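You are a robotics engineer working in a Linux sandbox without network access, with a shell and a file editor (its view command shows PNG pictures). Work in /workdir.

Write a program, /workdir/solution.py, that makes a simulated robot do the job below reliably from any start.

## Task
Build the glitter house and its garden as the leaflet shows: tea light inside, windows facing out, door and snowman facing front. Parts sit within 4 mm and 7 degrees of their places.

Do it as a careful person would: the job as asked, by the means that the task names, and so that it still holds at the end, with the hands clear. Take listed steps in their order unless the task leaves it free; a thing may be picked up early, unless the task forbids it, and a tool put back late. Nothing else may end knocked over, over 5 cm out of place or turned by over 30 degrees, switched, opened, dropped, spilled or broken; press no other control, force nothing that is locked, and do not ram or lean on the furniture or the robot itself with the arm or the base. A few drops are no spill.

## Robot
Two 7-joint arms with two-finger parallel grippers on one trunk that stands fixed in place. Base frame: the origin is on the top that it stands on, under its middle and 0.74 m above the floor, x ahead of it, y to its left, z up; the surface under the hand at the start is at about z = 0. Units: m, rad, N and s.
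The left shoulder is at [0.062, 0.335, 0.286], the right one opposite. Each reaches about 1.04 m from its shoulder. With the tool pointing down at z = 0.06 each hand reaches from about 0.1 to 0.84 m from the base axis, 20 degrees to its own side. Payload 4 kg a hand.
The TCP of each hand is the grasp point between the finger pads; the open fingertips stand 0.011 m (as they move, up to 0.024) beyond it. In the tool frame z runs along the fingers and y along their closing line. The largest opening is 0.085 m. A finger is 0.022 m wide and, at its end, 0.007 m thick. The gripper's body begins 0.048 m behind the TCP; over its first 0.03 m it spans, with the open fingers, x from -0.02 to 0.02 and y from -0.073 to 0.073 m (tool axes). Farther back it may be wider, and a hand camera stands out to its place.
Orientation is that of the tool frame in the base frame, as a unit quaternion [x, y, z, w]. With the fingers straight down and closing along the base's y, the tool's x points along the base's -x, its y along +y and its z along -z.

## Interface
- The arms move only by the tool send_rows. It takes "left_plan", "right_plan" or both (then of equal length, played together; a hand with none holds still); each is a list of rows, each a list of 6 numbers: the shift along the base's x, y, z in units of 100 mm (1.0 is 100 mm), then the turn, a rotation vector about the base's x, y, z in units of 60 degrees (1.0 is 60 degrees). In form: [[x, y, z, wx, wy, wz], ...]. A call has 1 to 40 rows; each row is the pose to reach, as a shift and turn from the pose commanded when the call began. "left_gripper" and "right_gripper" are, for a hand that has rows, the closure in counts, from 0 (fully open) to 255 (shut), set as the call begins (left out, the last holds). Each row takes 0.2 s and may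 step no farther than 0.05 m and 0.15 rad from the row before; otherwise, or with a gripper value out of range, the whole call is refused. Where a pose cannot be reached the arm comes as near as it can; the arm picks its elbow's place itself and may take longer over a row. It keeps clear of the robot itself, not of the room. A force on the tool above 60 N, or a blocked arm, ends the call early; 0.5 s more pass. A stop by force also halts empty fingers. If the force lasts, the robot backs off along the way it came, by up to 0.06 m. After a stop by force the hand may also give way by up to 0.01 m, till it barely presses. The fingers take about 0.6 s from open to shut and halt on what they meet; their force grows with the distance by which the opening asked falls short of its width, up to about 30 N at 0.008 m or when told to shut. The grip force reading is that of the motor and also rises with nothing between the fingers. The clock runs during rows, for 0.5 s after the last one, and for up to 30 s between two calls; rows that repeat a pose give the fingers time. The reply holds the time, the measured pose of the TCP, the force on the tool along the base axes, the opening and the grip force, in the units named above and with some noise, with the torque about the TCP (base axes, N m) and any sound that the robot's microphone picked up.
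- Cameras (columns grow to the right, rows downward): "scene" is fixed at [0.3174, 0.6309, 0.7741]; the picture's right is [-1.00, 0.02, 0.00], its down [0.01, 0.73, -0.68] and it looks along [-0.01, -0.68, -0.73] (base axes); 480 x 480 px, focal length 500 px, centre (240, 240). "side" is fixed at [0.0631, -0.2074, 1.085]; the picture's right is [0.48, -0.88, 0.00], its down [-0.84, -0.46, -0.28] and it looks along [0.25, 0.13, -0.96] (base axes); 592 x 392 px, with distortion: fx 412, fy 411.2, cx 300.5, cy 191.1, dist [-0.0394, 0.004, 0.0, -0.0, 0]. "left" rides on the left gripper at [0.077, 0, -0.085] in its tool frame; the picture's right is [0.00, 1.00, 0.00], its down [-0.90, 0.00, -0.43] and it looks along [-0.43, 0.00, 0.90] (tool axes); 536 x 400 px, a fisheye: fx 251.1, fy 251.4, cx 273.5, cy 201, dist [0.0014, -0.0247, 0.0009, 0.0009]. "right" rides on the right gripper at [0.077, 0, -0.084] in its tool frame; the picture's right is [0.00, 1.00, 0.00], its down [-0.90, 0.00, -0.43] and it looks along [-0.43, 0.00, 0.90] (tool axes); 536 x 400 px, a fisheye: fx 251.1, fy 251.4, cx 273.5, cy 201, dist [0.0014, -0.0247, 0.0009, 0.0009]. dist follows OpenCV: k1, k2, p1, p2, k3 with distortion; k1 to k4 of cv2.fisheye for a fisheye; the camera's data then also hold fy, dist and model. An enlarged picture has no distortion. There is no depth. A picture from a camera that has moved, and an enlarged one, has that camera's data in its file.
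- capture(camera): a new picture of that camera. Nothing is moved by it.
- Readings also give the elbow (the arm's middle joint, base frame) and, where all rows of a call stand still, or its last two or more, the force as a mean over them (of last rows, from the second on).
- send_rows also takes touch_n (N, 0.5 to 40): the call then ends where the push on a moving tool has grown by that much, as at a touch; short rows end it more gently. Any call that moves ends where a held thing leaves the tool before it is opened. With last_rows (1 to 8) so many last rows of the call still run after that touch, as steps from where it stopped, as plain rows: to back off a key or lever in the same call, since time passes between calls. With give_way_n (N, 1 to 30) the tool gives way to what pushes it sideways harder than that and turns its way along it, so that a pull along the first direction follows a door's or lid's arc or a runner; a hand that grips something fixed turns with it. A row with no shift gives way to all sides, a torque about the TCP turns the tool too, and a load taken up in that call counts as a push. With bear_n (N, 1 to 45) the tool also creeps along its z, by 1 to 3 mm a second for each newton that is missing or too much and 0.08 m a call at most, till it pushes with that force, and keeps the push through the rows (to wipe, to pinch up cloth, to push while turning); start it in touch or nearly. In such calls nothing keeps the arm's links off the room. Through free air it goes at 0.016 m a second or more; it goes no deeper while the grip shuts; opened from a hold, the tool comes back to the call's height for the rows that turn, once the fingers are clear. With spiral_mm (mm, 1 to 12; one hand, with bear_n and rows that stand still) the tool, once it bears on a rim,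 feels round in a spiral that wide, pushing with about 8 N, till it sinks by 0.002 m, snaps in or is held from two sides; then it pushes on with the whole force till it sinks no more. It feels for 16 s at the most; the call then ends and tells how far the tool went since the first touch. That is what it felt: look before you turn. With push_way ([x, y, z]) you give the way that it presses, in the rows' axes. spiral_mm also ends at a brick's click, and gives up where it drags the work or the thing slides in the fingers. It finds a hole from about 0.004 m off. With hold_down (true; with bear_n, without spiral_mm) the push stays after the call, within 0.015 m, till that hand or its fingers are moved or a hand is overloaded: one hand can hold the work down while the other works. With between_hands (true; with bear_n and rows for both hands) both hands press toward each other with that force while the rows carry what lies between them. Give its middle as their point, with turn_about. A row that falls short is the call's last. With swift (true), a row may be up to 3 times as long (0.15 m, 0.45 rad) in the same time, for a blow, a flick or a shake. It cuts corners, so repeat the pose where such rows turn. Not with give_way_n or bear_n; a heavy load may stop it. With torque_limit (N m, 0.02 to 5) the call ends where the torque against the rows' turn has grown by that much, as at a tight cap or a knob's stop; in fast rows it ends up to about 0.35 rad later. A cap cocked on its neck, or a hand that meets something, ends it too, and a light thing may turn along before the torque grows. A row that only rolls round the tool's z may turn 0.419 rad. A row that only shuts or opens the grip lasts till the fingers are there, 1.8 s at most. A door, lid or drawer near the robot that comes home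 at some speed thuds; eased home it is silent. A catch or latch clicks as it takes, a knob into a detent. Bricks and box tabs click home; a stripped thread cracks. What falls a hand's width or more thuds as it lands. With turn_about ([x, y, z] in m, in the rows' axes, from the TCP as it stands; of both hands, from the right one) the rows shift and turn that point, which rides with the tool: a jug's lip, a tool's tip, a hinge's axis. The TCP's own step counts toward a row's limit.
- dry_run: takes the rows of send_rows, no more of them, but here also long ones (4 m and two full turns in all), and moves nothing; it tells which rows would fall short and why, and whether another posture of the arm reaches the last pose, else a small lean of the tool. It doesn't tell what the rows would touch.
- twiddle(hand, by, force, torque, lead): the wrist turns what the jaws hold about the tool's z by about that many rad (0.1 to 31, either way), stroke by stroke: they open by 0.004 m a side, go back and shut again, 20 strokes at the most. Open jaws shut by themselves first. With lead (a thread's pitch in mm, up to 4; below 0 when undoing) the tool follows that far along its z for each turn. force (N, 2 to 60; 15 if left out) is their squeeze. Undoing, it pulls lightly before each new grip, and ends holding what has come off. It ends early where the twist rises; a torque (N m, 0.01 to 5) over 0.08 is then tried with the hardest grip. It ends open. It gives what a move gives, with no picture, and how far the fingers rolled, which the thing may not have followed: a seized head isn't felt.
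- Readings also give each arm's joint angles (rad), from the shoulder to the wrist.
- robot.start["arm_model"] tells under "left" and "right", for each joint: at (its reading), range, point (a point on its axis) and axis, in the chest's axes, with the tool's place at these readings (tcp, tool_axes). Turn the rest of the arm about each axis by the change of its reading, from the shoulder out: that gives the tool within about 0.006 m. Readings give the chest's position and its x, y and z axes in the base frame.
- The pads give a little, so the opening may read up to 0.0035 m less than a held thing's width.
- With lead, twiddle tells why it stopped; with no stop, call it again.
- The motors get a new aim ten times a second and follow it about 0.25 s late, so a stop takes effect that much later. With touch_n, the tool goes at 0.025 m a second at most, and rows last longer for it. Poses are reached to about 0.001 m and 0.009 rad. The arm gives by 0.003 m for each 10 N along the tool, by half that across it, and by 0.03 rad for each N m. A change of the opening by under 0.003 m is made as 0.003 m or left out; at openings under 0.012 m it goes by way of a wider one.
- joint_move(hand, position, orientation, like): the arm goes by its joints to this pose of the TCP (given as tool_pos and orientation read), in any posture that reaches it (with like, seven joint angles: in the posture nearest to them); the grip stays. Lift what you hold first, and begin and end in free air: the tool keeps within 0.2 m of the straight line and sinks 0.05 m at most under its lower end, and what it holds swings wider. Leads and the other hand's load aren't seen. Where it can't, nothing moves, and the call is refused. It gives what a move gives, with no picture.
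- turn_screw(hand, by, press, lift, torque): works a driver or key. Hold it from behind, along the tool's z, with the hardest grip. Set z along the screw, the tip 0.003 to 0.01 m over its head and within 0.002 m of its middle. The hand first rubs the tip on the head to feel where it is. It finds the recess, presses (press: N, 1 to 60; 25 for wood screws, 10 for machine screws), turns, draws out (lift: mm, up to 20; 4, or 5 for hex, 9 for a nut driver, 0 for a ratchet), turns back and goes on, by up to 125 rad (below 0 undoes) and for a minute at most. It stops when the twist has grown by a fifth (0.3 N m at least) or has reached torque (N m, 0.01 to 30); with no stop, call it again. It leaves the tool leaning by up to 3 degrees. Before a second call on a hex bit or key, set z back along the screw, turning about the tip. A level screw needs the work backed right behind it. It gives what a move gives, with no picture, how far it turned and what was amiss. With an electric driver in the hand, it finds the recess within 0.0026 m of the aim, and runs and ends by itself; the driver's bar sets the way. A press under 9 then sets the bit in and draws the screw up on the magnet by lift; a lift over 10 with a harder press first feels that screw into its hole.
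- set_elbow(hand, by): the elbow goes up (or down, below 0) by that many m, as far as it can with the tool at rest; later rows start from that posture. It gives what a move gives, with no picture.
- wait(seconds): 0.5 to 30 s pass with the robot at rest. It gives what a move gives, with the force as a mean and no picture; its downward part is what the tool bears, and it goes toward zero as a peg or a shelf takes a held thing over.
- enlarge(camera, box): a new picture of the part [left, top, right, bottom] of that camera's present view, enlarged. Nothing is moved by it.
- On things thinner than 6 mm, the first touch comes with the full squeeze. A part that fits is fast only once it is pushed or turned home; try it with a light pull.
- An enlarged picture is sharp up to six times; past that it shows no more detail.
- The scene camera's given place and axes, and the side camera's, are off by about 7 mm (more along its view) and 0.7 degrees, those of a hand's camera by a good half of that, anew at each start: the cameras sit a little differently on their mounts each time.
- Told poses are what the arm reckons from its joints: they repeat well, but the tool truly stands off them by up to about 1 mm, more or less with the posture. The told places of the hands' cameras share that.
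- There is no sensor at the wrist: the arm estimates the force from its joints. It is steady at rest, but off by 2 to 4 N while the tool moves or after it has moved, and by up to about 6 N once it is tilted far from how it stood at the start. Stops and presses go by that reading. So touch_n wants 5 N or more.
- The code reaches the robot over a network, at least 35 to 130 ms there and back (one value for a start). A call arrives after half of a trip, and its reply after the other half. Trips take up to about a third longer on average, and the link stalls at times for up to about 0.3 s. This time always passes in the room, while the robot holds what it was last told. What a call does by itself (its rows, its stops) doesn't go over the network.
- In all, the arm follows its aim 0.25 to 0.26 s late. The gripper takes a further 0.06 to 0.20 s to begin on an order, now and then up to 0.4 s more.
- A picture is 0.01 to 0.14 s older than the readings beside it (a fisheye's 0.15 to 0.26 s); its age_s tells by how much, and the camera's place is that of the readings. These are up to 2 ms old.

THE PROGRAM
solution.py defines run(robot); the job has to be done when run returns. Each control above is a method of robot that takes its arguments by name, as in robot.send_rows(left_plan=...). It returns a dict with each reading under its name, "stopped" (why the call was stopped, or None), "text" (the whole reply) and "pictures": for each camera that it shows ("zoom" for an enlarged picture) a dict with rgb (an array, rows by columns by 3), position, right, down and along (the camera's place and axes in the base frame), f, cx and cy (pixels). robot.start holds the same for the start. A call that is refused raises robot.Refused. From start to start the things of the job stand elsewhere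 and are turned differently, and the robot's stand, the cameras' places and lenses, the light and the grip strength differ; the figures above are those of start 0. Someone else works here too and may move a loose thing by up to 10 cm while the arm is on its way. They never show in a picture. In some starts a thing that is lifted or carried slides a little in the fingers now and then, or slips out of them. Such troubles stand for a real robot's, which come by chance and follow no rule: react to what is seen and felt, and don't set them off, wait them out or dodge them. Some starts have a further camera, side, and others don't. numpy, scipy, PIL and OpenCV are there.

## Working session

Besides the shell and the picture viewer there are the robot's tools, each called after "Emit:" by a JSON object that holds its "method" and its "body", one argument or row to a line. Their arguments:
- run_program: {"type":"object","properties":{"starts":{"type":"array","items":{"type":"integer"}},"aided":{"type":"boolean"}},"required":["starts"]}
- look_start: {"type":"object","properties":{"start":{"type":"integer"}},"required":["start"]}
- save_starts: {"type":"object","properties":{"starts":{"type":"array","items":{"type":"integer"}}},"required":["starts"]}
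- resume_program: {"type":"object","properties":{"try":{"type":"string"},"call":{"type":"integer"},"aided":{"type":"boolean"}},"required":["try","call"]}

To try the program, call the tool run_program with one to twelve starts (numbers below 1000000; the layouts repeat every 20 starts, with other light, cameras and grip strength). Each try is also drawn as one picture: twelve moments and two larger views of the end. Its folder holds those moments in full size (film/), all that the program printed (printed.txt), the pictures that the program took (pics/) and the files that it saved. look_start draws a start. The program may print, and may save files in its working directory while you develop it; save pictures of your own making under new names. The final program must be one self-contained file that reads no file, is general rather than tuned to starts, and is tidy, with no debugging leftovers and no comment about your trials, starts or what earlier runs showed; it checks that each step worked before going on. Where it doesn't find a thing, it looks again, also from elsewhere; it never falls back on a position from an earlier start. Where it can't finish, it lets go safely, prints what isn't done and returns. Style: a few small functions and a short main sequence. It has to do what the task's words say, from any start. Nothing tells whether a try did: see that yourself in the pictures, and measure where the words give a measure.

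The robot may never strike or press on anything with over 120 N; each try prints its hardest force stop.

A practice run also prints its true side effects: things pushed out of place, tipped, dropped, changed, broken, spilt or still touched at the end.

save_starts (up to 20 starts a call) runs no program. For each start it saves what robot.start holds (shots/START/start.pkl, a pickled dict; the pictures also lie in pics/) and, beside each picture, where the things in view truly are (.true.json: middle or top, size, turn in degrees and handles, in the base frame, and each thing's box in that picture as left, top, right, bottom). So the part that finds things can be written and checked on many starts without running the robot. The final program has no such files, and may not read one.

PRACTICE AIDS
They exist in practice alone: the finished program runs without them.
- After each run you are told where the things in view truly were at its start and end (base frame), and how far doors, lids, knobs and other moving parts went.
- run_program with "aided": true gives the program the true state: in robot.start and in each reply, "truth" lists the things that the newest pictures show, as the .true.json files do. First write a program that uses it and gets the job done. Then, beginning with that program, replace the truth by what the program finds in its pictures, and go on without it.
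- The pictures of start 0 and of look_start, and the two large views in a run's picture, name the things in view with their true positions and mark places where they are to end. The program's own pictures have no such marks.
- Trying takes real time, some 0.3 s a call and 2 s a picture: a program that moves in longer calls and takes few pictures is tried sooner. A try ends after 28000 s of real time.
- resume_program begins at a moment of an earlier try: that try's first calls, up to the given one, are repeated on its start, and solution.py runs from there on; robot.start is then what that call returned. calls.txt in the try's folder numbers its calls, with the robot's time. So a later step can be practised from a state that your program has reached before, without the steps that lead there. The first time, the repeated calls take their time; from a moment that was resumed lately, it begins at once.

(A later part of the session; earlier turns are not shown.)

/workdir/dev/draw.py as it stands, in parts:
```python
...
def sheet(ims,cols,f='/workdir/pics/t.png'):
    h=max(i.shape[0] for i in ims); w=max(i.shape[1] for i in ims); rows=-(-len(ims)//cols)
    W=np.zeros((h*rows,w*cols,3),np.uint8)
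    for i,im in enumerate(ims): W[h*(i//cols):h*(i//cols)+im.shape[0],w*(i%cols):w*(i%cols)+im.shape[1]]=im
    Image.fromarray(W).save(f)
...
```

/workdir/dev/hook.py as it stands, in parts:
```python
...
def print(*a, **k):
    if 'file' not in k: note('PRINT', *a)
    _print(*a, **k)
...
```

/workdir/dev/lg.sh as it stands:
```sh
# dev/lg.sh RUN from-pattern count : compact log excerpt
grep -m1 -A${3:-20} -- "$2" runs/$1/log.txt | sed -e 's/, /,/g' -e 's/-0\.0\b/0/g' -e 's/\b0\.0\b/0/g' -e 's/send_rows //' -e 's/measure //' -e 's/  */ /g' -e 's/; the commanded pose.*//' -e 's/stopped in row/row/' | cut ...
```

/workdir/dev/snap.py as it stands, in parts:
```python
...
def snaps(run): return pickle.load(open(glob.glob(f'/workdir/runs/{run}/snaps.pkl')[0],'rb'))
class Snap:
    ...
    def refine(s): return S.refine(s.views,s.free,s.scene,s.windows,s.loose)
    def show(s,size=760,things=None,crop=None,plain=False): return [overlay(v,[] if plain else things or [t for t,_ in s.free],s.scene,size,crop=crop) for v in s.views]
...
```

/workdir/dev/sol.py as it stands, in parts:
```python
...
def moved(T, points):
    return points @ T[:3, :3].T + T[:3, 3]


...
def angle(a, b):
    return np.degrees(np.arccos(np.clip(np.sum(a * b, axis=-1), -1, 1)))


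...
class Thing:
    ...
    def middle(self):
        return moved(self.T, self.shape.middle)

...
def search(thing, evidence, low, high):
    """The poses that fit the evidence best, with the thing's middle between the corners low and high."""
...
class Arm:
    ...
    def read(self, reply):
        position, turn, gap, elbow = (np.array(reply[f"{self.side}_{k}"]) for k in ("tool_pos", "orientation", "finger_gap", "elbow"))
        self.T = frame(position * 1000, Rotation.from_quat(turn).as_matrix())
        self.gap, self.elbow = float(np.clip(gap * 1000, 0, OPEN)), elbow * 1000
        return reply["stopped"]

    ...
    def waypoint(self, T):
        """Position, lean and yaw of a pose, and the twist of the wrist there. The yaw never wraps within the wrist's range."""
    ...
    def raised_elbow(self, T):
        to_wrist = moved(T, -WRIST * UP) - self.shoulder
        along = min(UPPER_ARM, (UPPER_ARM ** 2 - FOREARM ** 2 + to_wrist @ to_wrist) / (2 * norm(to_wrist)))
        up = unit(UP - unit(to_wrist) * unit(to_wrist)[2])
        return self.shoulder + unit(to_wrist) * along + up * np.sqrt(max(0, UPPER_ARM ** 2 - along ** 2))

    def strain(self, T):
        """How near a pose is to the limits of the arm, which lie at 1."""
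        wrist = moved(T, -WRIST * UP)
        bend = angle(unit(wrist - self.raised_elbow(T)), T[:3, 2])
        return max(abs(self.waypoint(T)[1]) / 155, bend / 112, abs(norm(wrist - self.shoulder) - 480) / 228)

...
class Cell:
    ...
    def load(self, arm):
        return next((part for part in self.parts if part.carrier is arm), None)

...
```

Emit:
{"method": "run_program", "body": {
  "starts": [152,153,154,155,156,157,158,159,160,161,162,163]
}}

```text
start 152: the program ran to its end; ended at 1106 s after 633 calls; force stops 0; side effects: none; picture: runs/033_start152/film.png
truly, at the start (base frame, m): snowy base middle [0.332, -0.004, 0.013], turned -104.0 degrees; battery tea light middle [0.271, 0.197, 0.037], turned 27.0 degrees; door wall middle [0.374, 0.345, 0.066], turned -90.0 degrees; back wall middle [0.43, 0.345, 0.066], turned -90.0 degrees; side wall middle [0.378, 0.233, 0.042], turned -90.0 degrees; side wall middle [0.43, 0.233, 0.042], turned -90.0 degrees; house roof middle [0.43, -0.344, 0.059], turned 136.0 degrees; green tree half middle [0.253, -0.227, 0.057], turned -90.0 degrees; teal tree half middle [0.365, -0.227, 0.057], turned -90.0 degrees; green tree half middle [0.309, -0.227, 0.057], turned -90.0 degrees; teal tree half middle [0.421, -0.227, 0.057], turned -90.0 degrees; picket fence middle [0.263, 0.345, 0.029], turned -90.0 degrees; picket fence middle [0.318, 0.345, 0.029], turned -90.0 degrees; snowman body middle [0.138, -0.342, 0.025], turned -10.0 degrees; snowman head middle [0.236, -0.313, 0.033], turned 88.0 degrees; street lamp middle [0.263, -0.383, 0.053], turned -90.0 degrees
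truly, at the end (base frame, m): snowy base middle [0.332, -0.004, 0.013], turned -104.0 degrees; battery tea light middle [0.363, -0.012, 0.04], turned 105.0 degrees; door wall middle [0.326, -0.002, 0.067], turned -104.0 degrees; back wall middle [0.396, -0.02, 0.067], turned 76.0 degrees; side wall middle [0.373, 0.03, 0.043], turned 166.0 degrees; side wall middle [0.353, -0.053, 0.043], turned -14.0 degrees; house roof middle [0.364, -0.012, 0.115], turned -104.0 degrees; green tree half middle [0.395, 0.084, 0.058], turned -104.0 degrees; teal tree half middle [0.394, 0.084, 0.058], turned -14.0 degrees; green tree half middle [0.342, -0.109, 0.058], turned -104.0 degrees; teal tree half middle [0.341, -0.109, 0.058], turned -14.0 degrees; picket fence middle [0.246, -0.063, 0.03], turned 76.0 degrees; picket fence middle [0.282, 0.088, 0.03], turned -104.0 degrees; snowman body middle [0.32, 0.074, 0.034], turned 159.0 degrees; snowman head middle [0.32, 0.074, 0.064], turned -103.0 degrees; street lamp middle [0.289, -0.063, 0.054], turned -15.0 degrees

start 153: the program ran to its end; ended at 1158 s after 648 calls; force stops 0; side effects: none; picture: runs/033_start153/film.png
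truly, at the start (base frame, m): snowy base middle [0.309, -0.008, 0.013], turned -86.0 degrees; battery tea light middle [0.227, 0.21, 0.037], turned 138.0 degrees; door wall middle [0.324, 0.345, 0.066], turned -90.0 degrees; back wall middle [0.38, 0.345, 0.066], turned -90.0 degrees; side wall middle [0.328, 0.233, 0.042], turned -90.0 degrees; side wall middle [0.38, 0.233, 0.042], turned -90.0 degrees; house roof middle [0.332, -0.367, 0.059], turned 179.0 degrees; green tree half middle [0.196, -0.231, 0.057], turned -87.0 degrees; teal tree half middle [0.307, -0.225, 0.057], turned -87.0 degrees; green tree half middle [0.252, -0.228, 0.057], turned -87.0 degrees; teal tree half middle [0.363, -0.223, 0.057], turned -87.0 degrees; picket fence middle [0.213, 0.345, 0.029], turned -90.0 degrees; picket fence middle [0.268, 0.345, 0.029], turned -90.0 degrees; snowman body middle [0.17, -0.062, 0.025], turned -159.0 degrees; snowman head middle [0.244, -0.47, 0.015], turned 177.0 degrees; street lamp middle [0.213, -0.386, 0.053], turned -87.0 degrees
truly, at the end (base frame, m): snowy base middle [0.309, -0.008, 0.013], turned -86.0 degrees; battery tea light middle [0.341, -0.005, 0.04], turned -7.0 degrees; door wall middle [0.303, -0.008, 0.067], turned -87.0 degrees; back wall middle [0.373, -0.004, 0.067], turned 94.0 degrees; side wall middle [0.338, 0.037, 0.043], turned -176.0 degrees; side wall middle [0.343, -0.048, 0.043], turned 4.0 degrees; house roof middle [0.341, -0.006, 0.115], turned -87.0 degrees; green tree half middle [0.343, 0.095, 0.058], turned -87.0 degrees; teal tree half middle [0.342, 0.095, 0.058], turned 3.0 degrees; green tree half middle [0.349, -0.105, 0.058], turned -86.0 degrees; teal tree half middle [0.349, -0.105, 0.058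], turned 4.0 degrees; picket fence middle [0.244, -0.09, 0.03], turned -86.0 degrees; picket fence middle [0.234, 0.066, 0.03], turned -86.0 degrees; snowman body middle [0.274, 0.062, 0.034], turned -158.0 degrees; snowman head middle [0.274, 0.062, 0.064], turned -85.0 degrees; street lamp middle [0.286, -0.077, 0.054], turned -85.0 degrees

start 154: the program ran to its end; ended at 601 s after 281 calls; force stops 0; side effects: none; picture: runs/033_start154/film.png
truly, at the start (base frame, m): snowy base middle [0.25, -0.08, 0.013], turned -84.0 degrees; battery tea light middle [0.231, 0.146, 0.037], turned 10.0 degrees; door wall middle [0.324, 0.245, 0.066], turned -90.0 degrees; back wall middle [0.38, 0.245, 0.066], turned -90.0 degrees; side wall middle [0.328, 0.133, 0.042], turned -90.0 degrees; side wall middle [0.38, 0.133, 0.042], turned -90.0 degrees; house roof middle [0.446, -0.391, 0.049], turned 92.0 degrees; green tree half middle [0.203, -0.327, 0.057], turned -90.0 degrees; teal tree half middle [0.315, -0.327, 0.057], turned -90.0 degrees; green tree half middle [0.259, -0.327, 0.057], turned -90.0 degrees; teal tree half middle [0.371, -0.327, 0.057], turned -90.0 degrees; picket fence middle [0.213, 0.245, 0.029], turned -90.0 degrees; picket fence middle [0.268, 0.245, 0.029], turned -90.0 degrees; snowman body middle [0.286, -0.557, 0.025], turned -141.0 degrees; snowman head middle [0.067, -0.411, 0.015], turned 43.0 degrees; street lamp middle [0.213, -0.483, 0.053], turned -90.0 degrees
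truly, at the end (base frame, m): snowy base middle [0.255, -0.078, 0.013], turned -86.0 degrees; battery tea light middle [0.287, -0.076, 0.04], turned 72.0 degrees; door wall middle [0.321, 0.245, 0.065], turned -90.0 degrees; back wall middle [0.113, 0.109, 0.002], turned 49.0 degrees; side wall middle [0.328, 0.133, 0.042], turned -90.0 degrees; side wall middle [0.38, 0.133, 0.042], turned -90.0 degrees; house roof middle [0.446, -0.391, 0.049], turned 92.0 degrees; green tree half middle [0.203, -0.327, 0.057], turned -90.0 degrees; teal tree half middle [0.315, -0.327, 0.057], turned -90.0 degrees; green tree half middle [0.259, -0.327, 0.057], turned -90.0 degrees; teal tree half middle [0.371, -0.327, 0.057], turned -90.0 degrees; picket fence middle [0.213, 0.245, 0.029], turned -90.0 degrees; picket fence middle [0.268, 0.245, 0.029], turned -90.0 degrees; snowman body middle [0.286, -0.557, 0.025], turned -141.0 degrees; snowman head middle [0.067, -0.411, 0.015], turned 43.0 degrees; street lamp middle [0.213, -0.483, 0.053], turned -90.0 degrees
back wall: stopped in row 9 (left hand): the held thing left the tool; the commanded pose is now the measured one
back wall: the arm fell short
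Stopped, as there is no way to grip the back wall. Not in place: back wall, door wall, left wall, right wall, roof, left green tree half, right green tree half, left teal tree half, right teal tree half, street lamp, snowman body, snowman head, left fence, right fence.

start 155: the program ran to its end; ended at 1295 s after 713 calls; force stops 0; side effects: none; picture: runs/033_start155/film.png
truly, at the start (base frame, m): snowy base middle [0.355, 0.05, 0.013], turned -82.0 degrees; battery tea light middle [0.304, 0.259, 0.037], turned -141.0 degrees; door wall middle [0.372, 0.401, 0.066], turned -83.0 degrees; back wall middle [0.428, 0.408, 0.066], turned -83.0 degrees; side wall middle [0.39, 0.291, 0.042], turned -83.0 degrees; side wall middle [0.442, 0.297, 0.042], turned -83.0 degrees; house roof middle [0.429, -0.322, 0.049], turned 172.0 degrees; green tree half middle [0.253, -0.177, 0.057], turned -90.0 degrees; teal tree half middle [0.365, -0.177, 0.057], turned -90.0 degrees; green tree half middle [0.309, -0.177, 0.057], turned -90.0 degrees; teal tree half middle [0.421, -0.177, 0.057], turned -90.0 degrees; picket fence middle [0.262, 0.388, 0.029], turned -83.0 degrees; picket fence middle [0.317, 0.394, 0.029], turned -83.0 degrees; snowman body middle [0.188, -0.107, 0.025], turned 65.0 degrees; snowman head middle [0.27, -0.377, 0.015], turned 30.0 degrees; street lamp middle [0.263, -0.333, 0.053], turned -90.0 degrees
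truly, at the end (base frame, m): snowy base middle [0.355, 0.05, 0.013], turned -82.0 degrees; battery tea light middle [0.386, 0.055, 0.04], turned -67.0 degrees; door wall middle [0.349, 0.049, 0.067], turned -81.0 degrees; back wall middle [0.42, 0.06, 0.067], turned 99.0 degrees; side wall middle [0.38, 0.097, 0.043], turned -171.0 degrees; side wall middle [0.393, 0.013, 0.043], turned 9.0 degrees; house roof middle [0.386, 0.055, 0.115], turned -81.0 degrees; green tree half middle [0.38, 0.155, 0.058], turned -81.0 degrees; teal tree half middle [0.38, 0.155, 0.058], turned 9.0 degrees; green tree half middle [0.403, -0.043, 0.058], turned -81.0 degrees; teal tree half middle [0.403, -0.043, 0.058], turned 9.0 degrees; picket fence middle [0.297, -0.037, 0.03], turned -81.0 degrees; picket fence middle [0.274, 0.118, 0.03], turned -82.0 degrees; snowman body middle [0.315, 0.117, 0.034], turned 115.0 degrees; snowman head middle [0.315, 0.117, 0.064], turned -82.0 degrees; street lamp middle [0.337, -0.021, 0.054], turned -81.0 degrees
left teal tree half: stopped in row 11 (left hand): the held thing left the tool; the commanded pose is now the measured one

start 156: the program ran to its end; ended at 1164 s after 662 calls; force stops 0; side effects: none; picture: runs/033_start156/film.png
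truly, at the start (base frame, m): snowy base middle [0.251, 0.078, 0.013], turned -93.0 degrees; battery tea light middle [0.155, 0.3, 0.037], turned -134.0 degrees; door wall middle [0.274, 0.445, 0.066], turned -90.0 degrees; back wall middle [0.33, 0.445, 0.066], turned -90.0 degrees; side wall middle [0.278, 0.333, 0.042], turned -90.0 degrees; side wall middle [0.33, 0.333, 0.042], turned -90.0 degrees; house roof middle [0.351, -0.276, 0.049], turned -32.0 degrees; green tree half middle [0.153, -0.127, 0.057], turned -90.0 degrees; teal tree half middle [0.265, -0.127, 0.057], turned -90.0 degrees; green tree half middle [0.209, -0.127, 0.057], turned -90.0 degrees; teal tree half middle [0.321, -0.127, 0.057], turned -90.0 degrees; picket fence middle [0.163, 0.445, 0.029], turned -90.0 degrees; picket fence middle [0.218, 0.445, 0.029], turned -90.0 degrees; snowman body middle [0.033, -0.251, 0.025], turned -125.0 degrees; snowman head middle [0.249, -0.348, 0.015], turned 20.0 degrees; street lamp middle [0.163, -0.283, 0.053], turned -90.0 degrees
truly, at the end (base frame, m): snowy base middle [0.251, 0.079, 0.013], turned -93.0 degrees; battery tea light middle [0.282, 0.077, 0.04], turned -145.0 degrees; door wall middle [0.245, 0.079, 0.067], turned -93.0 degrees; back wall middle [0.315, 0.076, 0.067], turned 87.0 degrees; side wall middle [0.285, 0.119, 0.043], turned 177.0 degrees; side wall middle [0.28, 0.035, 0.043], turned -3.0 degrees; house roof middle [0.283, 0.077, 0.115], turned -93.0 degrees; green tree half middle [0.296, 0.177, 0.058], turned -93.0 degrees; teal tree half middle [0.296, 0.177, 0.058], turned -3.0 degrees; green tree half middle [0.28, -0.023, 0.058], turned -93.0 degrees; teal tree half middle [0.28, -0.023, 0.058],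 turned -3.0 degrees; picket fence middle [0.177, 0.004, 0.03], turned 87.0 degrees; picket fence middle [0.185, 0.16, 0.03], turned 87.0 degrees; snowman body middle [0.225, 0.152, 0.034], turned -15.0 degrees; snowman head middle [0.225, 0.151, 0.064], turned -95.0 degrees; street lamp middle [0.22, 0.012, 0.054], turned 86.0 degrees

start 157: the program ran to its end; ended at 1203 s after 669 calls; force stops 0; side effects: none; picture: runs/033_start157/film.png
truly, at the start (base frame, m): snowy base middle [0.276, 0.033, 0.013], turned -94.0 degrees; battery tea light middle [0.184, 0.213, 0.019], turned 171.0 degrees; door wall middle [0.325, 0.384, 0.066], turned -98.0 degrees; back wall middle [0.38, 0.376, 0.066], turned -98.0 degrees; side wall middle [0.313, 0.273, 0.042], turned -98.0 degrees; side wall middle [0.364, 0.265, 0.042], turned -98.0 degrees; house roof middle [0.453, -0.245, 0.049], turned 163.0 degrees; green tree half middle [0.202, -0.179, 0.057], turned -90.0 degrees; teal tree half middle [0.314, -0.179, 0.057], turned -90.0 degrees; green tree half middle [0.258, -0.179, 0.057], turned -90.0 degrees; teal tree half middle [0.37, -0.178, 0.057], turned -90.0 degrees; picket fence middle [0.215, 0.4, 0.029], turned -98.0 degrees; picket fence middle [0.269, 0.392, 0.029], turned -98.0 degrees; snowman body middle [0.165, -0.409, 0.025], turned 136.0 degrees; snowman head middle [0.314, -0.385, 0.015], turned -85.0 degrees; street lamp middle [0.212, -0.335, 0.053], turned -90.0 degrees
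truly, at the end (base frame, m): snowy base middle [0.276, 0.033, 0.013], turned -94.0 degrees; battery tea light middle [0.309, 0.031, 0.04], turned 168.0 degrees; door wall middle [0.269, 0.034, 0.066], turned -94.0 degrees; back wall middle [0.343, 0.028, 0.067], turned 86.0 degrees; side wall middle [0.311, 0.073, 0.043], turned 176.0 degrees; side wall middle [0.305, -0.012, 0.043], turned -4.0 degrees; house roof middle [0.308, 0.031, 0.115], turned -94.0 degrees; green tree half middle [0.323, 0.13, 0.058], turned -94.0 degrees; teal tree half middle [0.323, 0.13, 0.058], turned -4.0 degrees; green tree half middle [0.303, -0.069, 0.058], turned -94.0 degrees; teal tree half middle [0.303, -0.069, 0.058], turned -4.0 degrees; picket fence middle [0.201, -0.04, 0.03], turned 86.0 degrees; picket fence middle [0.212, 0.115, 0.03], turned -94.0 degrees; snowman body middle [0.251, 0.106, 0.034], turned -89.0 degrees; snowman head middle [0.251, 0.106, 0.064], turned -96.0 degrees; street lamp middle [0.244, -0.033, 0.054], turned -94.0 degrees

start 158: the program ran to its end; ended at 1610 s after 820 calls; force stops 0; side effects: none; picture: runs/033_start158/film.png
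truly, at the start (base frame, m): snowy base middle [0.25, 0.081, 0.013], turned -92.0 degrees; battery tea light middle [0.259, 0.237, 0.013], turned -19.0 degrees; door wall middle [0.324, 0.452, 0.066], turned -87.0 degrees; back wall middle [0.38, 0.455, 0.066], turned -87.0 degrees; side wall middle [0.333, 0.34, 0.042], turned -87.0 degrees; side wall middle [0.385, 0.343, 0.042], turned -87.0 degrees; house roof middle [0.444, -0.234, 0.049], turned 92.0 degrees; green tree half middle [0.203, -0.127, 0.057], turned -90.0 degrees; teal tree half middle [0.315, -0.127, 0.057], turned -90.0 degrees; green tree half middle [0.259, -0.127, 0.057], turned -90.0 degrees; teal tree half middle [0.371, -0.127, 0.057], turned -90.0 degrees; picket fence middle [0.213, 0.447, 0.029], turned -87.0 degrees; picket fence middle [0.268, 0.449, 0.029], turned -87.0 degrees; snowman body middle [0.247, -0.348, 0.025], turned 36.0 degrees; snowman head middle [0.162, -0.328, 0.015], turned -5.0 degrees; street lamp middle [0.213, -0.283, 0.053], turned -90.0 degrees
truly, at the end (base frame, m): snowy base middle [0.25, 0.08, 0.013], turned -92.0 degrees; battery tea light middle [0.282, 0.079, 0.04], turned -57.0 degrees; door wall middle [0.245, 0.08, 0.067], turned -92.0 degrees; back wall middle [0.314, 0.077, 0.067], turned 88.0 degrees; side wall middle [0.283, 0.121, 0.043], turned 178.0 degrees; side wall middle [0.28, 0.036, 0.043], turned -2.0 degrees; house roof middle [0.282, 0.079, 0.115], turned -92.0 degrees; green tree half middle [0.293, 0.178, 0.058], turned -92.0 degrees; teal tree half middle [0.293, 0.178, 0.058], turned -2.0 degrees; green tree half middle [0.281, -0.022, 0.058], turned -92.0 degrees; teal tree half middle [0.281, -0.021, 0.058], turned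 -2.0 degrees; picket fence middle [0.178, 0.003, 0.03], turned 88.0 degrees; picket fence middle [0.183, 0.159, 0.03], turned 88.0 degrees; snowman body middle [0.222, 0.153, 0.034], turned 146.0 degrees; snowman head middle [0.222, 0.153, 0.064], turned -94.0 degrees; street lamp middle [0.22, 0.012, 0.054], turned -93.0 degrees
left fence: stopped in row 15 (left hand): the held thing left the tool; the commanded pose is now the measured one
left fence: the left fence is nowhere to be seen

start 159: the program ran to its end; ended at 1512 s after 810 calls; force stops 0; side effects: none; picture: runs/033_start159/film.png
truly, at the start (base frame, m): snowy base middle [0.255, -0.006, 0.013], turned -100.0 degrees; battery tea light middle [0.166, 0.198, 0.037], turned -161.0 degrees; door wall middle [0.274, 0.345, 0.066], turned -90.0 degrees; back wall middle [0.33, 0.345, 0.066], turned -90.0 degrees; side wall middle [0.278, 0.233, 0.042], turned -90.0 degrees; side wall middle [0.33, 0.233, 0.042], turned -90.0 degrees; house roof middle [0.272, -0.433, 0.051], turned -172.0 degrees; green tree half middle [0.154, -0.226, 0.057], turned -87.0 degrees; teal tree half middle [0.266, -0.221, 0.057], turned -87.0 degrees; green tree half middle [0.21, -0.223, 0.057], turned -87.0 degrees; teal tree half middle [0.322, -0.218, 0.057], turned -87.0 degrees; picket fence middle [0.163, 0.345, 0.029], turned -90.0 degrees; picket fence middle [0.218, 0.345, 0.029], turned -90.0 degrees; snowman body middle [0.1, 0.046, 0.025], turned 114.0 degrees; snowman head middle [0.167, -0.443, 0.015], turned -8.0 degrees; street lamp middle [0.171, -0.381, 0.053], turned -87.0 degrees
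truly, at the end (base frame, m): snowy base middle [0.255, -0.006, 0.013], turned -100.0 degrees; battery tea light middle [0.287, -0.011, 0.04], turned -154.0 degrees; door wall middle [0.25, -0.005, 0.067], turned -100.0 degrees; back wall middle [0.319, -0.017, 0.067], turned 80.0 degrees; side wall middle [0.294, 0.03, 0.043], turned 170.0 degrees; side wall middle [0.279, -0.054, 0.043], turned -10.0 degrees; house roof middle [0.288, -0.012, 0.115], turned -100.0 degrees; green tree half middle [0.312, 0.085, 0.058], turned -100.0 degrees; teal tree half middle [0.312, 0.085, 0.058], turned -10.0 degrees; green tree half middle [0.271, -0.111, 0.058], turned -100.0 degrees; teal tree half middle [0.271, -0.111, 0.058], turned -10.0 degrees; picket fence middle [0.173, -0.07, 0.03], turned -100.0 degrees; picket fence middle [0.2, 0.083, 0.03], turned -100.0 degrees; snowman body middle [0.239, 0.07, 0.034], turned -111.0 degrees; snowman head middle [0.239, 0.07, 0.064], turned -101.0 degrees; street lamp middle [0.216, -0.068, 0.054], turned -101.0 degrees
right wall: stopped in row 19 (left hand): the held thing left the tool; the commanded pose is now the measured one

start 160: the program ran to its end; ended at 1228 s after 669 calls; force stops 0; side effects: none; picture: runs/033_start160/film.png
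truly, at the start (base frame, m): snowy base middle [0.369, -0.046, 0.013], turned -99.0 degrees; battery tea light middle [0.305, 0.155, 0.037], turned 0.0 degrees; door wall middle [0.365, 0.303, 0.066], turned -84.0 degrees; back wall middle [0.421, 0.309, 0.066], turned -84.0 degrees; side wall middle [0.381, 0.192, 0.042], turned -84.0 degrees; side wall middle [0.433, 0.198, 0.042], turned -84.0 degrees; house roof middle [0.394, -0.459, 0.049], turned 74.0 degrees; green tree half middle [0.234, -0.289, 0.057], turned -82.0 degrees; teal tree half middle [0.345, -0.274, 0.057], turned -82.0 degrees; green tree half middle [0.29, -0.282, 0.057], turned -82.0 degrees; teal tree half middle [0.401, -0.267, 0.057], turned -82.0 degrees; picket fence middle [0.255, 0.291, 0.029], turned -84.0 degrees; picket fence middle [0.31, 0.297, 0.029], turned -84.0 degrees; snowman body middle [0.125, -0.416, 0.025], turned 94.0 degrees; snowman head middle [0.143, -0.38, 0.012], turned 93.0 degrees; street lamp middle [0.265, -0.442, 0.053], turned -82.0 degrees
truly, at the end (base frame, m): snowy base middle [0.369, -0.046, 0.013], turned -99.0 degrees; battery tea light middle [0.401, -0.051, 0.04], turned 10.0 degrees; door wall middle [0.362, -0.045, 0.066], turned -99.0 degrees; back wall middle [0.435, -0.057, 0.067], turned 81.0 degrees; side wall middle [0.407, -0.01, 0.043], turned 171.0 degrees; side wall middle [0.394, -0.094, 0.043], turned -9.0 degrees; house roof middle [0.401, -0.052, 0.115], turned -100.0 degrees; green tree half middle [0.425, 0.046, 0.058], turned -100.0 degrees; teal tree half middle [0.425, 0.046, 0.058], turned -10.0 degrees; green tree half middle [0.386, -0.151, 0.058], turned -99.0 degrees; teal tree half middle [0.386, -0.151, 0.058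], turned -9.0 degrees; picket fence middle [0.287, -0.112, 0.03], turned -99.0 degrees; picket fence middle [0.313, 0.042, 0.03], turned 81.0 degrees; snowman body middle [0.351, 0.03, 0.034], turned -26.0 degrees; snowman head middle [0.351, 0.03, 0.064], turned -101.0 degrees; street lamp middle [0.33, -0.109, 0.054], turned 81.0 degrees

start 161: the program ran to its end; ended at 1157 s after 656 calls; force stops 0; side effects: none; picture: runs/033_start161/film.png
truly, at the start (base frame, m): snowy base middle [0.318, -0.05, 0.013], turned -80.0 degrees; battery tea light middle [0.241, 0.166, 0.037], turned 134.0 degrees; door wall middle [0.324, 0.295, 0.066], turned -90.0 degrees; back wall middle [0.38, 0.295, 0.066], turned -90.0 degrees; side wall middle [0.328, 0.183, 0.042], turned -90.0 degrees; side wall middle [0.38, 0.183, 0.042], turned -90.0 degrees; house roof middle [0.373, -0.46, 0.049], turned 58.0 degrees; green tree half middle [0.193, -0.271, 0.057], turned -91.0 degrees; teal tree half middle [0.305, -0.274, 0.057], turned -91.0 degrees; green tree half middle [0.249, -0.272, 0.057], turned -91.0 degrees; teal tree half middle [0.361, -0.275, 0.057], turned -91.0 degrees; picket fence middle [0.213, 0.295, 0.029], turned -90.0 degrees; picket fence middle [0.268, 0.295, 0.029], turned -90.0 degrees; snowman body middle [0.064, -0.448, 0.025], turned -97.0 degrees; snowman head middle [0.428, -0.383, 0.012], turned 94.0 degrees; street lamp middle [0.2, -0.427, 0.053], turned -91.0 degrees
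truly, at the end (base frame, m): snowy base middle [0.318, -0.05, 0.013], turned -80.0 degrees; battery tea light middle [0.349, -0.045, 0.04], turned 107.0 degrees; door wall middle [0.312, -0.052, 0.067], turned -80.0 degrees; back wall middle [0.381, -0.039, 0.067], turned 100.0 degrees; side wall middle [0.341, -0.003, 0.043], turned -170.0 degrees; side wall middle [0.356, -0.087, 0.043], turned 10.0 degrees; house roof middle [0.348, -0.045, 0.115], turned -80.0 degrees; green tree half middle [0.34, 0.055, 0.058], turned -80.0 degrees; teal tree half middle [0.34, 0.055, 0.058], turned 10.0 degrees; green tree half middle [0.368, -0.143, 0.058], turned -80.0 degrees; teal tree half middle [0.368, -0.143, 0.058], turned 9.0 degrees; picket fence middle [0.262, -0.14, 0.03], turned -80.0 degrees; picket fence middle [0.235, 0.015, 0.03], turned -80.0 degrees; snowman body middle [0.276, 0.016, 0.034], turned 135.0 degrees; snowman head middle [0.276, 0.016, 0.064], turned -85.0 degrees; street lamp middle [0.301, -0.122, 0.054], turned -80.0 degrees

start 162: the program ran to its end; ended at 988 s after 565 calls; force stops 0; side effects: none; picture: runs/033_start162/film.png
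truly, at the start (base frame, m): snowy base middle [0.327, 0.003, 0.013], turned -79.0 degrees; battery tea light middle [0.231, 0.228, 0.037], turned 44.0 degrees; door wall middle [0.378, 0.347, 0.066], turned -98.0 degrees; back wall middle [0.433, 0.339, 0.066], turned -98.0 degrees; side wall middle [0.366, 0.235, 0.042], turned -98.0 degrees; side wall middle [0.417, 0.228, 0.042], turned -98.0 degrees; house roof middle [0.391, -0.422, 0.049], turned 148.0 degrees; green tree half middle [0.24, -0.23, 0.057], turned -90.0 degrees; teal tree half middle [0.352, -0.231, 0.057], turned -90.0 degrees; green tree half middle [0.296, -0.23, 0.057], turned -90.0 degrees; teal tree half middle [0.408, -0.231, 0.057], turned -90.0 degrees; picket fence middle [0.268, 0.363, 0.029], turned -98.0 degrees; picket fence middle [0.323, 0.355, 0.029], turned -98.0 degrees; snowman body middle [0.523, -0.25, 0.025], turned 102.0 degrees; snowman head middle [0.512, -0.312, 0.012], turned -81.0 degrees; street lamp middle [0.249, -0.386, 0.053], turned -90.0 degrees
truly, at the end (base frame, m): snowy base middle [0.327, 0.003, 0.013], turned -79.0 degrees; battery tea light middle [0.359, 0.01, 0.04], turned 6.0 degrees; door wall middle [0.322, 0.002, 0.067], turned -79.0 degrees; back wall middle [0.392, 0.017, 0.067], turned 101.0 degrees; side wall middle [0.35, 0.051, 0.043], turned -169.0 degrees; side wall middle [0.367, -0.032, 0.043], turned 11.0 degrees; house roof middle [0.359, 0.01, 0.115], turned -78.0 degrees; green tree half middle [0.347, 0.109, 0.058], turned -79.0 degrees; teal tree half middle [0.347, 0.109, 0.058], turned 12.0 degrees; green tree half middle [0.38, -0.088, 0.058], turned -79.0 degrees; teal tree half middle [0.38, -0.088, 0.058], turned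 11.0 degrees; picket fence middle [0.268, 0.363, 0.029], turned -98.0 degrees; picket fence middle [0.323, 0.355, 0.029], turned -98.0 degrees; snowman body middle [0.284, 0.068, 0.034], turned 4.0 degrees; snowman head middle [0.128, 0.121, 0.015], turned 66.0 degrees; street lamp middle [0.313, -0.069, 0.054], turned -79.0 degrees
snowman head: it has shifted too far in the hand
snowman head: the arm fell short
snowman head: the arm fell short
snowman head: the arm fell short
snowman head: the arm fell short
snowman head: the arm fell short
snowman head: the arm fell short
snowman head: the arm fell short
snowman head: the arm fell short
snowman head: the arm fell short
snowman head: the arm fell short
Stopped, as the snowman head does not get to its place. Not in place: snowman head, left fence, right fence.
The right hand is not clear, as the arm fell short.

start 163: the program ran to its end; ended at 1161 s after 636 calls; force stops 0; side effects: none; picture: runs/033_start163/film.png
truly, at the start (base frame, m): snowy base middle [0.37, -0.002, 0.013], turned -91.0 degrees; battery tea light middle [0.279, 0.19, 0.037], turned -97.0 degrees; door wall middle [0.384, 0.344, 0.066], turned -91.0 degrees; back wall middle [0.44, 0.344, 0.066], turned -91.0 degrees; side wall middle [0.386, 0.232, 0.042], turned -91.0 degrees; side wall middle [0.438, 0.232, 0.042], turned -91.0 degrees; house roof middle [0.396, -0.37, 0.059], turned -132.0 degrees; green tree half middle [0.253, -0.227, 0.057], turned -90.0 degrees; teal tree half middle [0.365, -0.227, 0.057], turned -90.0 degrees; green tree half middle [0.309, -0.227, 0.057], turned -90.0 degrees; teal tree half middle [0.421, -0.227, 0.057], turned -90.0 degrees; picket fence middle [0.273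, 0.346, 0.029], turned -91.0 degrees; picket fence middle [0.328, 0.345, 0.029], turned -91.0 degrees; snowman body middle [0.066, -0.192, 0.025], turned -136.0 degrees; snowman head middle [0.169, -0.153, 0.015], turned 36.0 degrees; street lamp middle [0.263, -0.383, 0.053], turned -90.0 degrees
truly, at the end (base frame, m): snowy base middle [0.37, -0.002, 0.013], turned -91.0 degrees; battery tea light middle [0.403, -0.003, 0.04], turned -34.0 degrees; door wall middle [0.364, -0.002, 0.067], turned -91.0 degrees; back wall middle [0.436, -0.004, 0.067], turned 89.0 degrees; side wall middle [0.403, 0.04, 0.043], turned 179.0 degrees; side wall middle [0.401, -0.045, 0.043], turned -1.0 degrees; house roof middle [0.403, -0.003, 0.115], turned -91.0 degrees; green tree half middle [0.412, 0.097, 0.058], turned -91.0 degrees; teal tree half middle [0.412, 0.097, 0.058], turned -1.0 degrees; green tree half middle [0.402, -0.103, 0.058], turned -91.0 degrees; teal tree half middle [0.402, -0.103, 0.058], turned -1.0 degrees; picket fence middle [0.298, -0.079, 0.03], turned -91.0 degrees; picket fence middle [0.301, 0.077, 0.03], turned -91.0 degrees; snowman body middle [0.342, 0.07, 0.034], turned -120.0 degrees; snowman head middle [0.342, 0.07, 0.064], turned -91.0 degrees; street lamp middle [0.341, -0.07, 0.054], turned -91.0 degrees
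```

```bash
cd /workdir; bash dev/lg.sh 033_start154 "PRINT back wall: stopped" 32 170; echo; bash dev/lg.sh 033_start162 "PRINT snowman head: it has" 16 170
```

```text
 124 244.6 PRINT back wall: row 9 (left hand): the held thing left the tool
 125 246.0 left gap 0 34.1 F [0.6,0.1,0.8] z 237.3 
 131 256.5 spot #17 back wall 0.42 [379.3,223.8,19.0,22.4,-26.9,-97.3]
 134 269.1 fit_closely #18 examine back wall 0.97 1v True col 1.00 [377.5,223.8,18.4,20.3,-24.8,-98.5] 
 137 278.3 fit_closely #19 examine back wall 0.98 2v True col 0.92 [378.0,223.6,18.6,20.1,-24.6,-98.7] 
 137 278.3 find_again back wall
 151 307.7 #20 inspect base 0.91 d[0,-0.5,0,0,0,0] 
 151 307.7 #20 inspect tea light 0.83 d[0.6,0,-1.0,-0.1,0.7,0] 
 151 307.7 inspect False
 155 317.2 choose back wall left on table lean 47/47 grip [51.0,0,81.0]
 159 343.9 #21 check back wall 0.90 d[0,-0.4,0,0.1,0,-0.4] 
 162 348.6 left gap 2.8 37.1 F [1.2,-1.4,2.1] z 97.9 
 163 350.1 pick back wall
 171 367.3 #22 back wall 0.98 d[-0.3,0,-0.2,0,-0.4,0] seat[0.6,19.9,37.6,0.2,-0.4,0]
 174 369.6 #23 back wall 0.89 d[0.2,0,-0.1,0,0,0] seat[-0.3,4.0,6.8,-0.2,0.1,-0.2]
 175 371.5 left gap 2.8 37.6 F [0.1,0.3,0.5] z 80.3 
 176 372.9 left gap 2.8 37.4 F [0,0.2,0.4] z 80.4 
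 178 372.9 #24 back wall 0.93 d[0,0,0,0,0,0] seat[-0.3,-0.6,0.3,0.2,0.2,0.3]
 178 372.9 lower 8->-0.3
 182 376.6 #25 back wall 0.09 d[0.4,-0.3,0.7,-0.1,-0.9,0.3] seat[0.1,-0.9,1.0,0.1,-0.7,0.6]
 182 376.6 #25 measure!WIDE back wall 0.06 d[-0.8,5.9,4.5,4.7,-0.5,4.2] seat[-1.1,5.2,4.8,4.9,-0.3,4.4]
 182 376.6 place RAISED Lost back wall
 191 392.7 spot #26 back wall 0.49 [95.0,106.1,2.2,67.0,42.2,50.6]
 194 403.8 fit_closely #27 examine back wall 0.75 1v True col 0.88 [92.1,108.6,2.2,64.8,37.0,55.3] 
 197 413.6 fit_closely #28 examine back wall 0.87 2v True col 0.81 [95.4,106.1,1.6,66.5,39.7,52.7] 
 197 413.6 find_again back wall
 201 423.3 choose HANDOVER [back wall right on table lean 16/45 grip [-16.0,11.0,94.0]] back wall left on base lean 45/30 grip [0,0,93.0]
 205 432.9 #29 check back wall 0.97 d[0,0.7,0.5,0.4,0.1,-0.4] 
 208 438.1 SHORT [-2.4 0.1 5.3] 0.6 [ 52. 53. -54. 110. 62. 65. -10.] 4
 208 438.1 right gap 0 33.2 F [-5.7,-3.6,12.6] z 46.6 
 210 442.3 SHORT [ 2.3 -0.2 -5.1] 0.2 [ 51. 48. -58. 106. 55. 70. -5.] 6
 210 442.3 pick RAISED Lost back wall
 216 452.2 spot #30 back wall 0.48 [64.7,136.2,1.3,83.5,36.9,40.0]

 528 909.2 PRINT snowman head: it has shifted too far in the hand
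 529 910.6 right gap 14.8 21.0 F [-2.9,0.1,-6.6] z 109.8 
 533 915.5 choose snowman head right on table lean 60/61 grip [-1.0,3.0,35.0]
 541 942.0 #98 snowman head 0.80 d[-0.3,0.4,0.1,0,0.2,0] seat[-0.4,0.8,42.8,-0.2,0.1,-0.1]
 544 945.5 #99 snowman head 0.74 d[0.2,-0.2,-0.1,-1.5,-0.7,0] seat[0,-0.2,8.2,-1.4,-0.6,0.1]
 545 948.5 right gap 14.8 20.9 F [-0.8,-0.1,3.3] z 42.8 
 546 949.8 right gap 14.8 20.8 F [-0.5,0.2,3.6] z 42.7 
 548 949.8 #100 snowman head 0.77 d[-0.2,0.1,0,-0.1,0.2,0] seat[0,-0.4,0.6,-0.3,0.2,0]
 548 949.8 lower 8->-0.3
 552 954.7 #101 snowman head 0.85 d[-0.1,0.5,-0.3,0.2,-0.3,0] seat[-0.1,0.1,0.3,-0.1,-0.1,0]
 552 954.7 place snowman head
 553 958.2 SHORT [157.8 -3.9 -96.1] 0.2 [100. 71. -51. 80. 74. 116. 15.] 14
 553 958.2 inspect RAISED Trouble the arm fell short
 553 958.2 PRINT snowman head: the arm fell short
 554 960.6 SHORT [155. -4. -96.6] 0 [100. 71. -51. 80. 74. 116. 15.] 11
 554 960.6 inspect RAISED Trouble the arm fell short
 554 960.6 PRINT snowman head: the arm fell short
```

```bash
cd /workdir; bash dev/lg.sh 033_start154 "216  452.2 spot" 16 170; tail -5 runs/033_start162/log.txt | cut -c1-170; cd dev; python3 - <<'EOF'
from snap import *
s=Snap('033_start162',101)
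for a in s.arms.values(): print(a.side,a.T[:3,3].round(),a.waypoint(a.T)[0][3:].round(),a.elbow.round(),a.raised_elbow(a.T).round(),round(a.strain(a.T),2),a.shoulder.round())
import cv2
ims=[cv2.resize(cv2.imread(f'/workdir/runs/033_start{k}/film/'+sorted(__import__('os').listdir(f'/workdir/runs/033_start{k}/film'))[-1]),(640,640)) for k in (154,162)]
cv2.imwrite('/workdir/pics/t.png',np.hstack(ims))
EOF
```

```text
 216 452.2 spot #30 back wall 0.48 [64.7,136.2,1.3,83.5,36.9,40.0]
 219 463.8 fit_closely #31 examine back wall 0.83 1v True col 0.69 [63.8,136.8,0.8,82.8,37.2,38.8] 
 222 474.1 fit_closely #32 examine back wall 0.84 2v True col 0.79 [64.2,137.0,3.0,84.3,38.3,37.8] 
 222 474.1 find_again back wall
 234 499.0 #33 inspect base 0.95 d[-3.3,3.7,0,0,0,-2.3] 
 234 499.0 #33 inspect tea light 0.86 d[0.4,-0.4,-0.7,-1.3,0.4,0] 
 234 499.0 inspect False
 238 502.4 choose HANDOVER [back wall right on table lean 0/45 grip [16.0,11.0,94.0]] back wall left on base lean 45/30 grip [0,0,93.0]
 241 508.1 #34 check back wall 0.85 d[-0.6,-1.0,-0.1,-0.4,0.1,0.5] 
 244 513.3 SHORT [-0.7 0.6 10. ] 0.3 [ 53. 47. -39. 110. 46. 40. -139.] 4
 244 513.3 right gap 0 32.5 F [-1.4,-5.3,18.9] z 26.5 
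 246 518.0 SHORT [ 0.9 -1.3 -9.9] 0 [ 50. 42. -43. 108. 40. 46. -134.] 6
 246 518.0 pick RAISED Trouble the arm fell short
 246 518.0 PRINT back wall: the arm fell short
 255 533.5 #35 inspect base 0.94 d[1.1,1.3,0,0,0,0] 
 255 533.5 #35 inspect tea light 0.78 d[0.3,-0.2,-0.4,0.1,0.7,0] 
 255 533.5 inspect False
 562  980.2 PRINT snowman head: the arm fell short
 562  980.2 PRINT Stopped, as the snowman head does not get to its place. Not in place: snowman head, left fence, right fence.
 565  988.3   SHORT [155.6  -3.9 -96.6] 0.0 [100.  71. -51.  80.  74. 116.  15.] 11
 565  988.3 PRINT The right hand is not clear, as the arm fell short.
 565  988.3 END real 1583 cpu 188
left [177.  37. 114.] [ 18.  10. 120.] [280. 177. 610.] [148. 132. 643.] 0.54 [ 62. 335. 286.]
right [ 62. 123.  72.] [ -2. -59. 360.] [  7.  54. 450.] [-122.  -17.  496.] 0.7 [  56. -334.  286.]
```

View /workdir/pics/t.png

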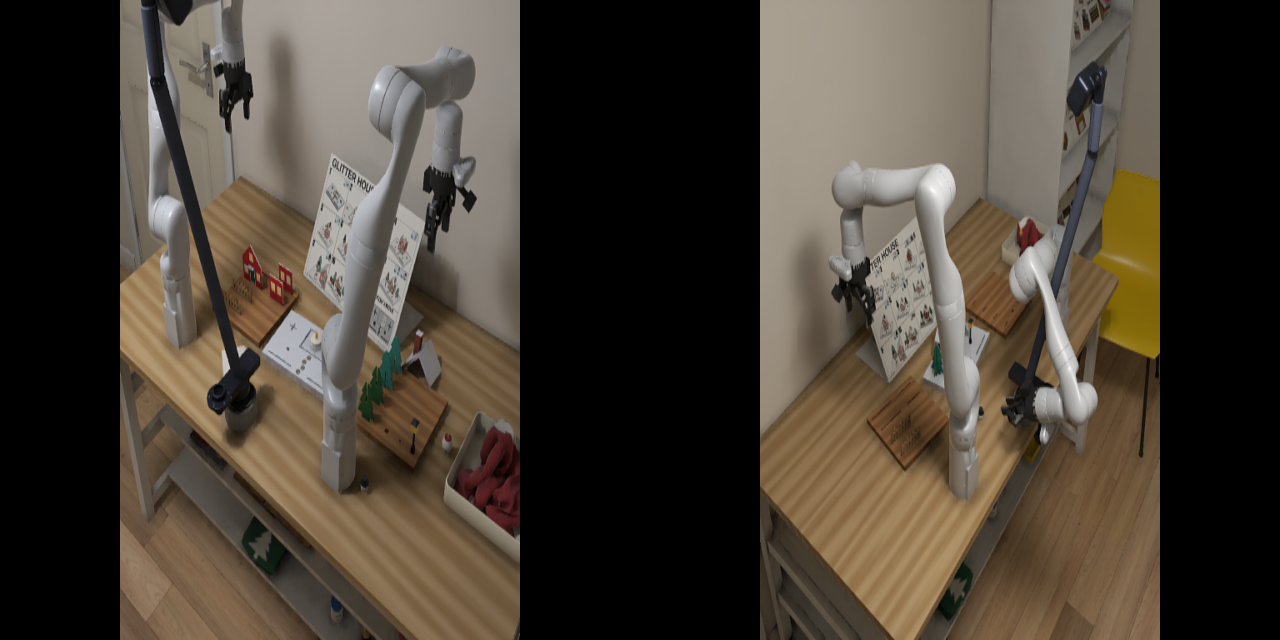

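```bash
cd /workdir/dev; python3 - <<'EOF'
from snap import *
import os
ims=[]
for k in (29,34):
    s=Snap('033_start154',k); s.refine(); w=s.by['back wall']; print(k,w.middle().round(1),round(S.angle(w.T[:3,1],S.UP),1)); ims+=s.show(500)
s=Snap('033_start154',32); s.refine(); print(s.by['back wall'].middle().round(1)); ims+=s.show(500)[:1]
sheet(ims,3)
rows=[]
for d in sorted(glob.glob('/workdir/runs/0[23]*/snaps.pkl')):
    run=d.split('/')[-2]
    if run<'024': continue
    best={}
    for sn in pickle.load(open(d,'rb')):
        for (T,g,e),sg in zip(sn['views'][0]['state'],(1,-1)):
            w=S.moved(T,-310*S.UP); y=w[1]*sg; sh=np.array([60,334.]); v=np.array([w[0],y])-sh
            t=np.clip((np.array([-40,0])-sh)@v/(v@v),0,1); p=sh+t*v; dist=np.hypot(p[0]+40,p[1])*(1 if y>0 or p[0]>-40 else -1)
            if dist<110 and dist<best.get(sg,(999,))[0]: best[sg]=(round(dist),run[:3]+run[9:],sn['label'],w.round().astype(int).tolist())
    rows+=best.values()
print(len(rows)); print(*sorted(rows)[:14],sep='\n')
EOF
```

```text
29 [146.3  78.9  18.2] 15.4
34 [108.5  97.5   2.1] 0.3
[108.9  97.8   2.6]Traceback (most recent call last):
  File "<stdin>", line 14, in <module>
TypeError: 'NoneType' object is not iterable
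```

View /workdir/pics/t.png

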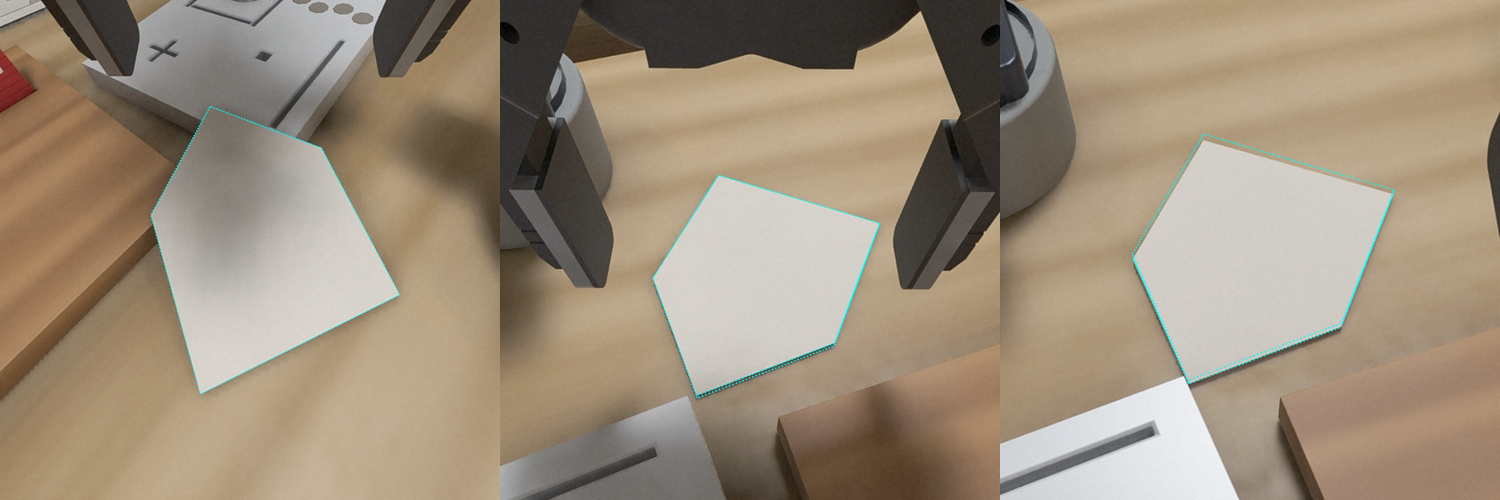

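```bash
cd /workdir/dev; python3 - <<'EOF'
import glob,re
out=[]
for f in sorted(glob.glob('/workdir/runs/0[23]*/log.txt')):
    L=open(f).read().split('\n')
    for i,l in enumerate(L):
        m=re.search(r'choose (?:HANDOVER \[)?(.+?) (left|right) on .*?lean (\d+)/\d+ grip \[(.*?)\]',l)
        if m and abs(float(m[4].split(',')[1]))>5 and re.search('wall|fence|tree',m[1]):
            nxt=[x for x in L[i+1:i+9]]
            res=next((x for x in nxt if ' pick ' in x),''); g=next((x for x in nxt if 'gap' in x and 'send_rows' in x),'')
            if g and res and nxt.index(g)<nxt.index(res):
                mm=re.search(r'gap ([\d.]+) .*F \[(.*?)\] z ([\d.]+)',g)
                out.append(f"{f.split('/')[-2][:3]}.{f.split('/')[-2][9:]} {m[1][:10]} l{m[3]} {'FAIL' if 'RAISED' in res else 'ok'} g{mm[1]} Fz{mm[2].split(',')[2]} z{mm[3]}")
print(' | '.join(sorted(out,key=lambda s:s.split(' ',1)[1])))
EOF
python3 - <<'EOF'
from snap import *
rows=[]
for d in sorted(glob.glob('/workdir/runs/0[23]*/snaps.pkl')):
    run=d.split('/')[-2]
    if run<'024': continue
    best={}
    for sn in pickle.load(open(d,'rb')):
        for (T,g,e),sg in zip(sn['views'][0]['state'] or [],(1,-1)):
            w=S.moved(T,-310*S.UP); y=w[1]*sg; sh=np.array([60,334.]); v=np.array([w[0],y])-sh
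            t=np.clip((np.array([-40,0])-sh)@v/(v@v),0,1); p=sh+t*v; dist=np.hypot(p[0]+40,p[1])*(1 if y>0 or p[0]>-40 else -1)
            if dist<110 and dist<best.get(sg,(999,))[0]: best[sg]=(round(dist),run[:3]+run[9:],sn['label'],w.round().astype(int).tolist())
    rows+=best.values()
print(len(rows)); print(*sorted(rows)[:14],sep='\n')
EOF
```

```text
033.154 back wall l0 FAIL g0.0 Fz 18.9 z26.5 | 033.154 back wall l16 FAIL g0.0 Fz 12.6 z46.6 | 027.121 back wall l36 ok g72.1 Fz -0.8 z48.4 | 027.138 door wall l8 ok g65.6 Fz 3.0 z49.0 | 033.158 left fence l0 ok g46.4 Fz 2.0 z40.8 | 026.102 left green l13 ok g26.0 Fz 2.6 z43.1 | 026.92 left green l2 FAIL g4.6 Fz 4.9 z48.1 | 033.155 left teal  l0 FAIL g0.0 Fz 5.7 z44.8 | 033.155 left teal  l0 ok g25.9 Fz 3.3 z42.1 | 026.109 left teal  l0 ok g26.0 Fz 0.5 z45.2 | 027.121 left teal  l7 ok g25.9 Fz 0.9 z31.3 | 027.134 left wall l0 ok g60.0 Fz 2.5 z37.0 | 026.87 right gree l0 ok g26.1 Fz 1.8 z45.4 | 026.92 right gree l21 ok g25.8 Fz -0.2 z56.2 | 027.131 right teal l0 ok g26.0 Fz 0.5 z45.3 | 026.87 right teal l0 ok g26.1 Fz 2.8 z42.8 | 027.121 right teal l1 ok g25.9 Fz -1.1 z24.9 | 027.121 right teal l22 ok g47.9 Fz -1.7 z34.3 | 027.123 right teal l6 ok g26.0 Fz 0.8 z46.1 | 027.121 right wall l0 ok g59.8 Fz -0.3 z19.6 | 033.159 right wall l0 ok g60.1 Fz -0.5 z40.4 | 027.134 right wall l0 ok g72.0 Fz -0.1 z25.9 | 027.121 right wall l1 ok g72.1 Fz -0.8 z26.6 | 027.139 street lam l20 ok g16.0 Fz 0.3 z35.5 | 027.123 street lam l20 ok g16.1 Fz 1.5 z33.1 | 027.139 street lam l3 ok g10.0 Fz 0.3 z26.8 | 027.123 street lam l4 ok g9.9 Fz 1.7 z26.7
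53
(-79, '033162', 'measure', [-204, 130, 230])
(-53, '02498', 'check', [-159, -127, 230])
(-53, '029150', 'check', [-185, 181, 256])
(-44, '02696', 'check', [-152, 143, 250])
(-29, '02490', 'measure', [-147, 192, 214])
(-2, '02484', 'examine', [-76, -110, 360])
(15, '027138', 'check', [-86, -244, 289])
(20, '033156', 'measure', [-65, 191, 553])
(24, '02496', 'measure', [-51, 158, 310])
(25, '02696', 'examine', [-63, -217, 458])
(25, '027134', 'examine', [-56, -189, 447])
(27, '02496', 'examine', [-59, -218, 457])
(29, '026102', 'spot', [-33, -109, 383])
(29, '03113', 'examine', [-48, 178, 470])
```

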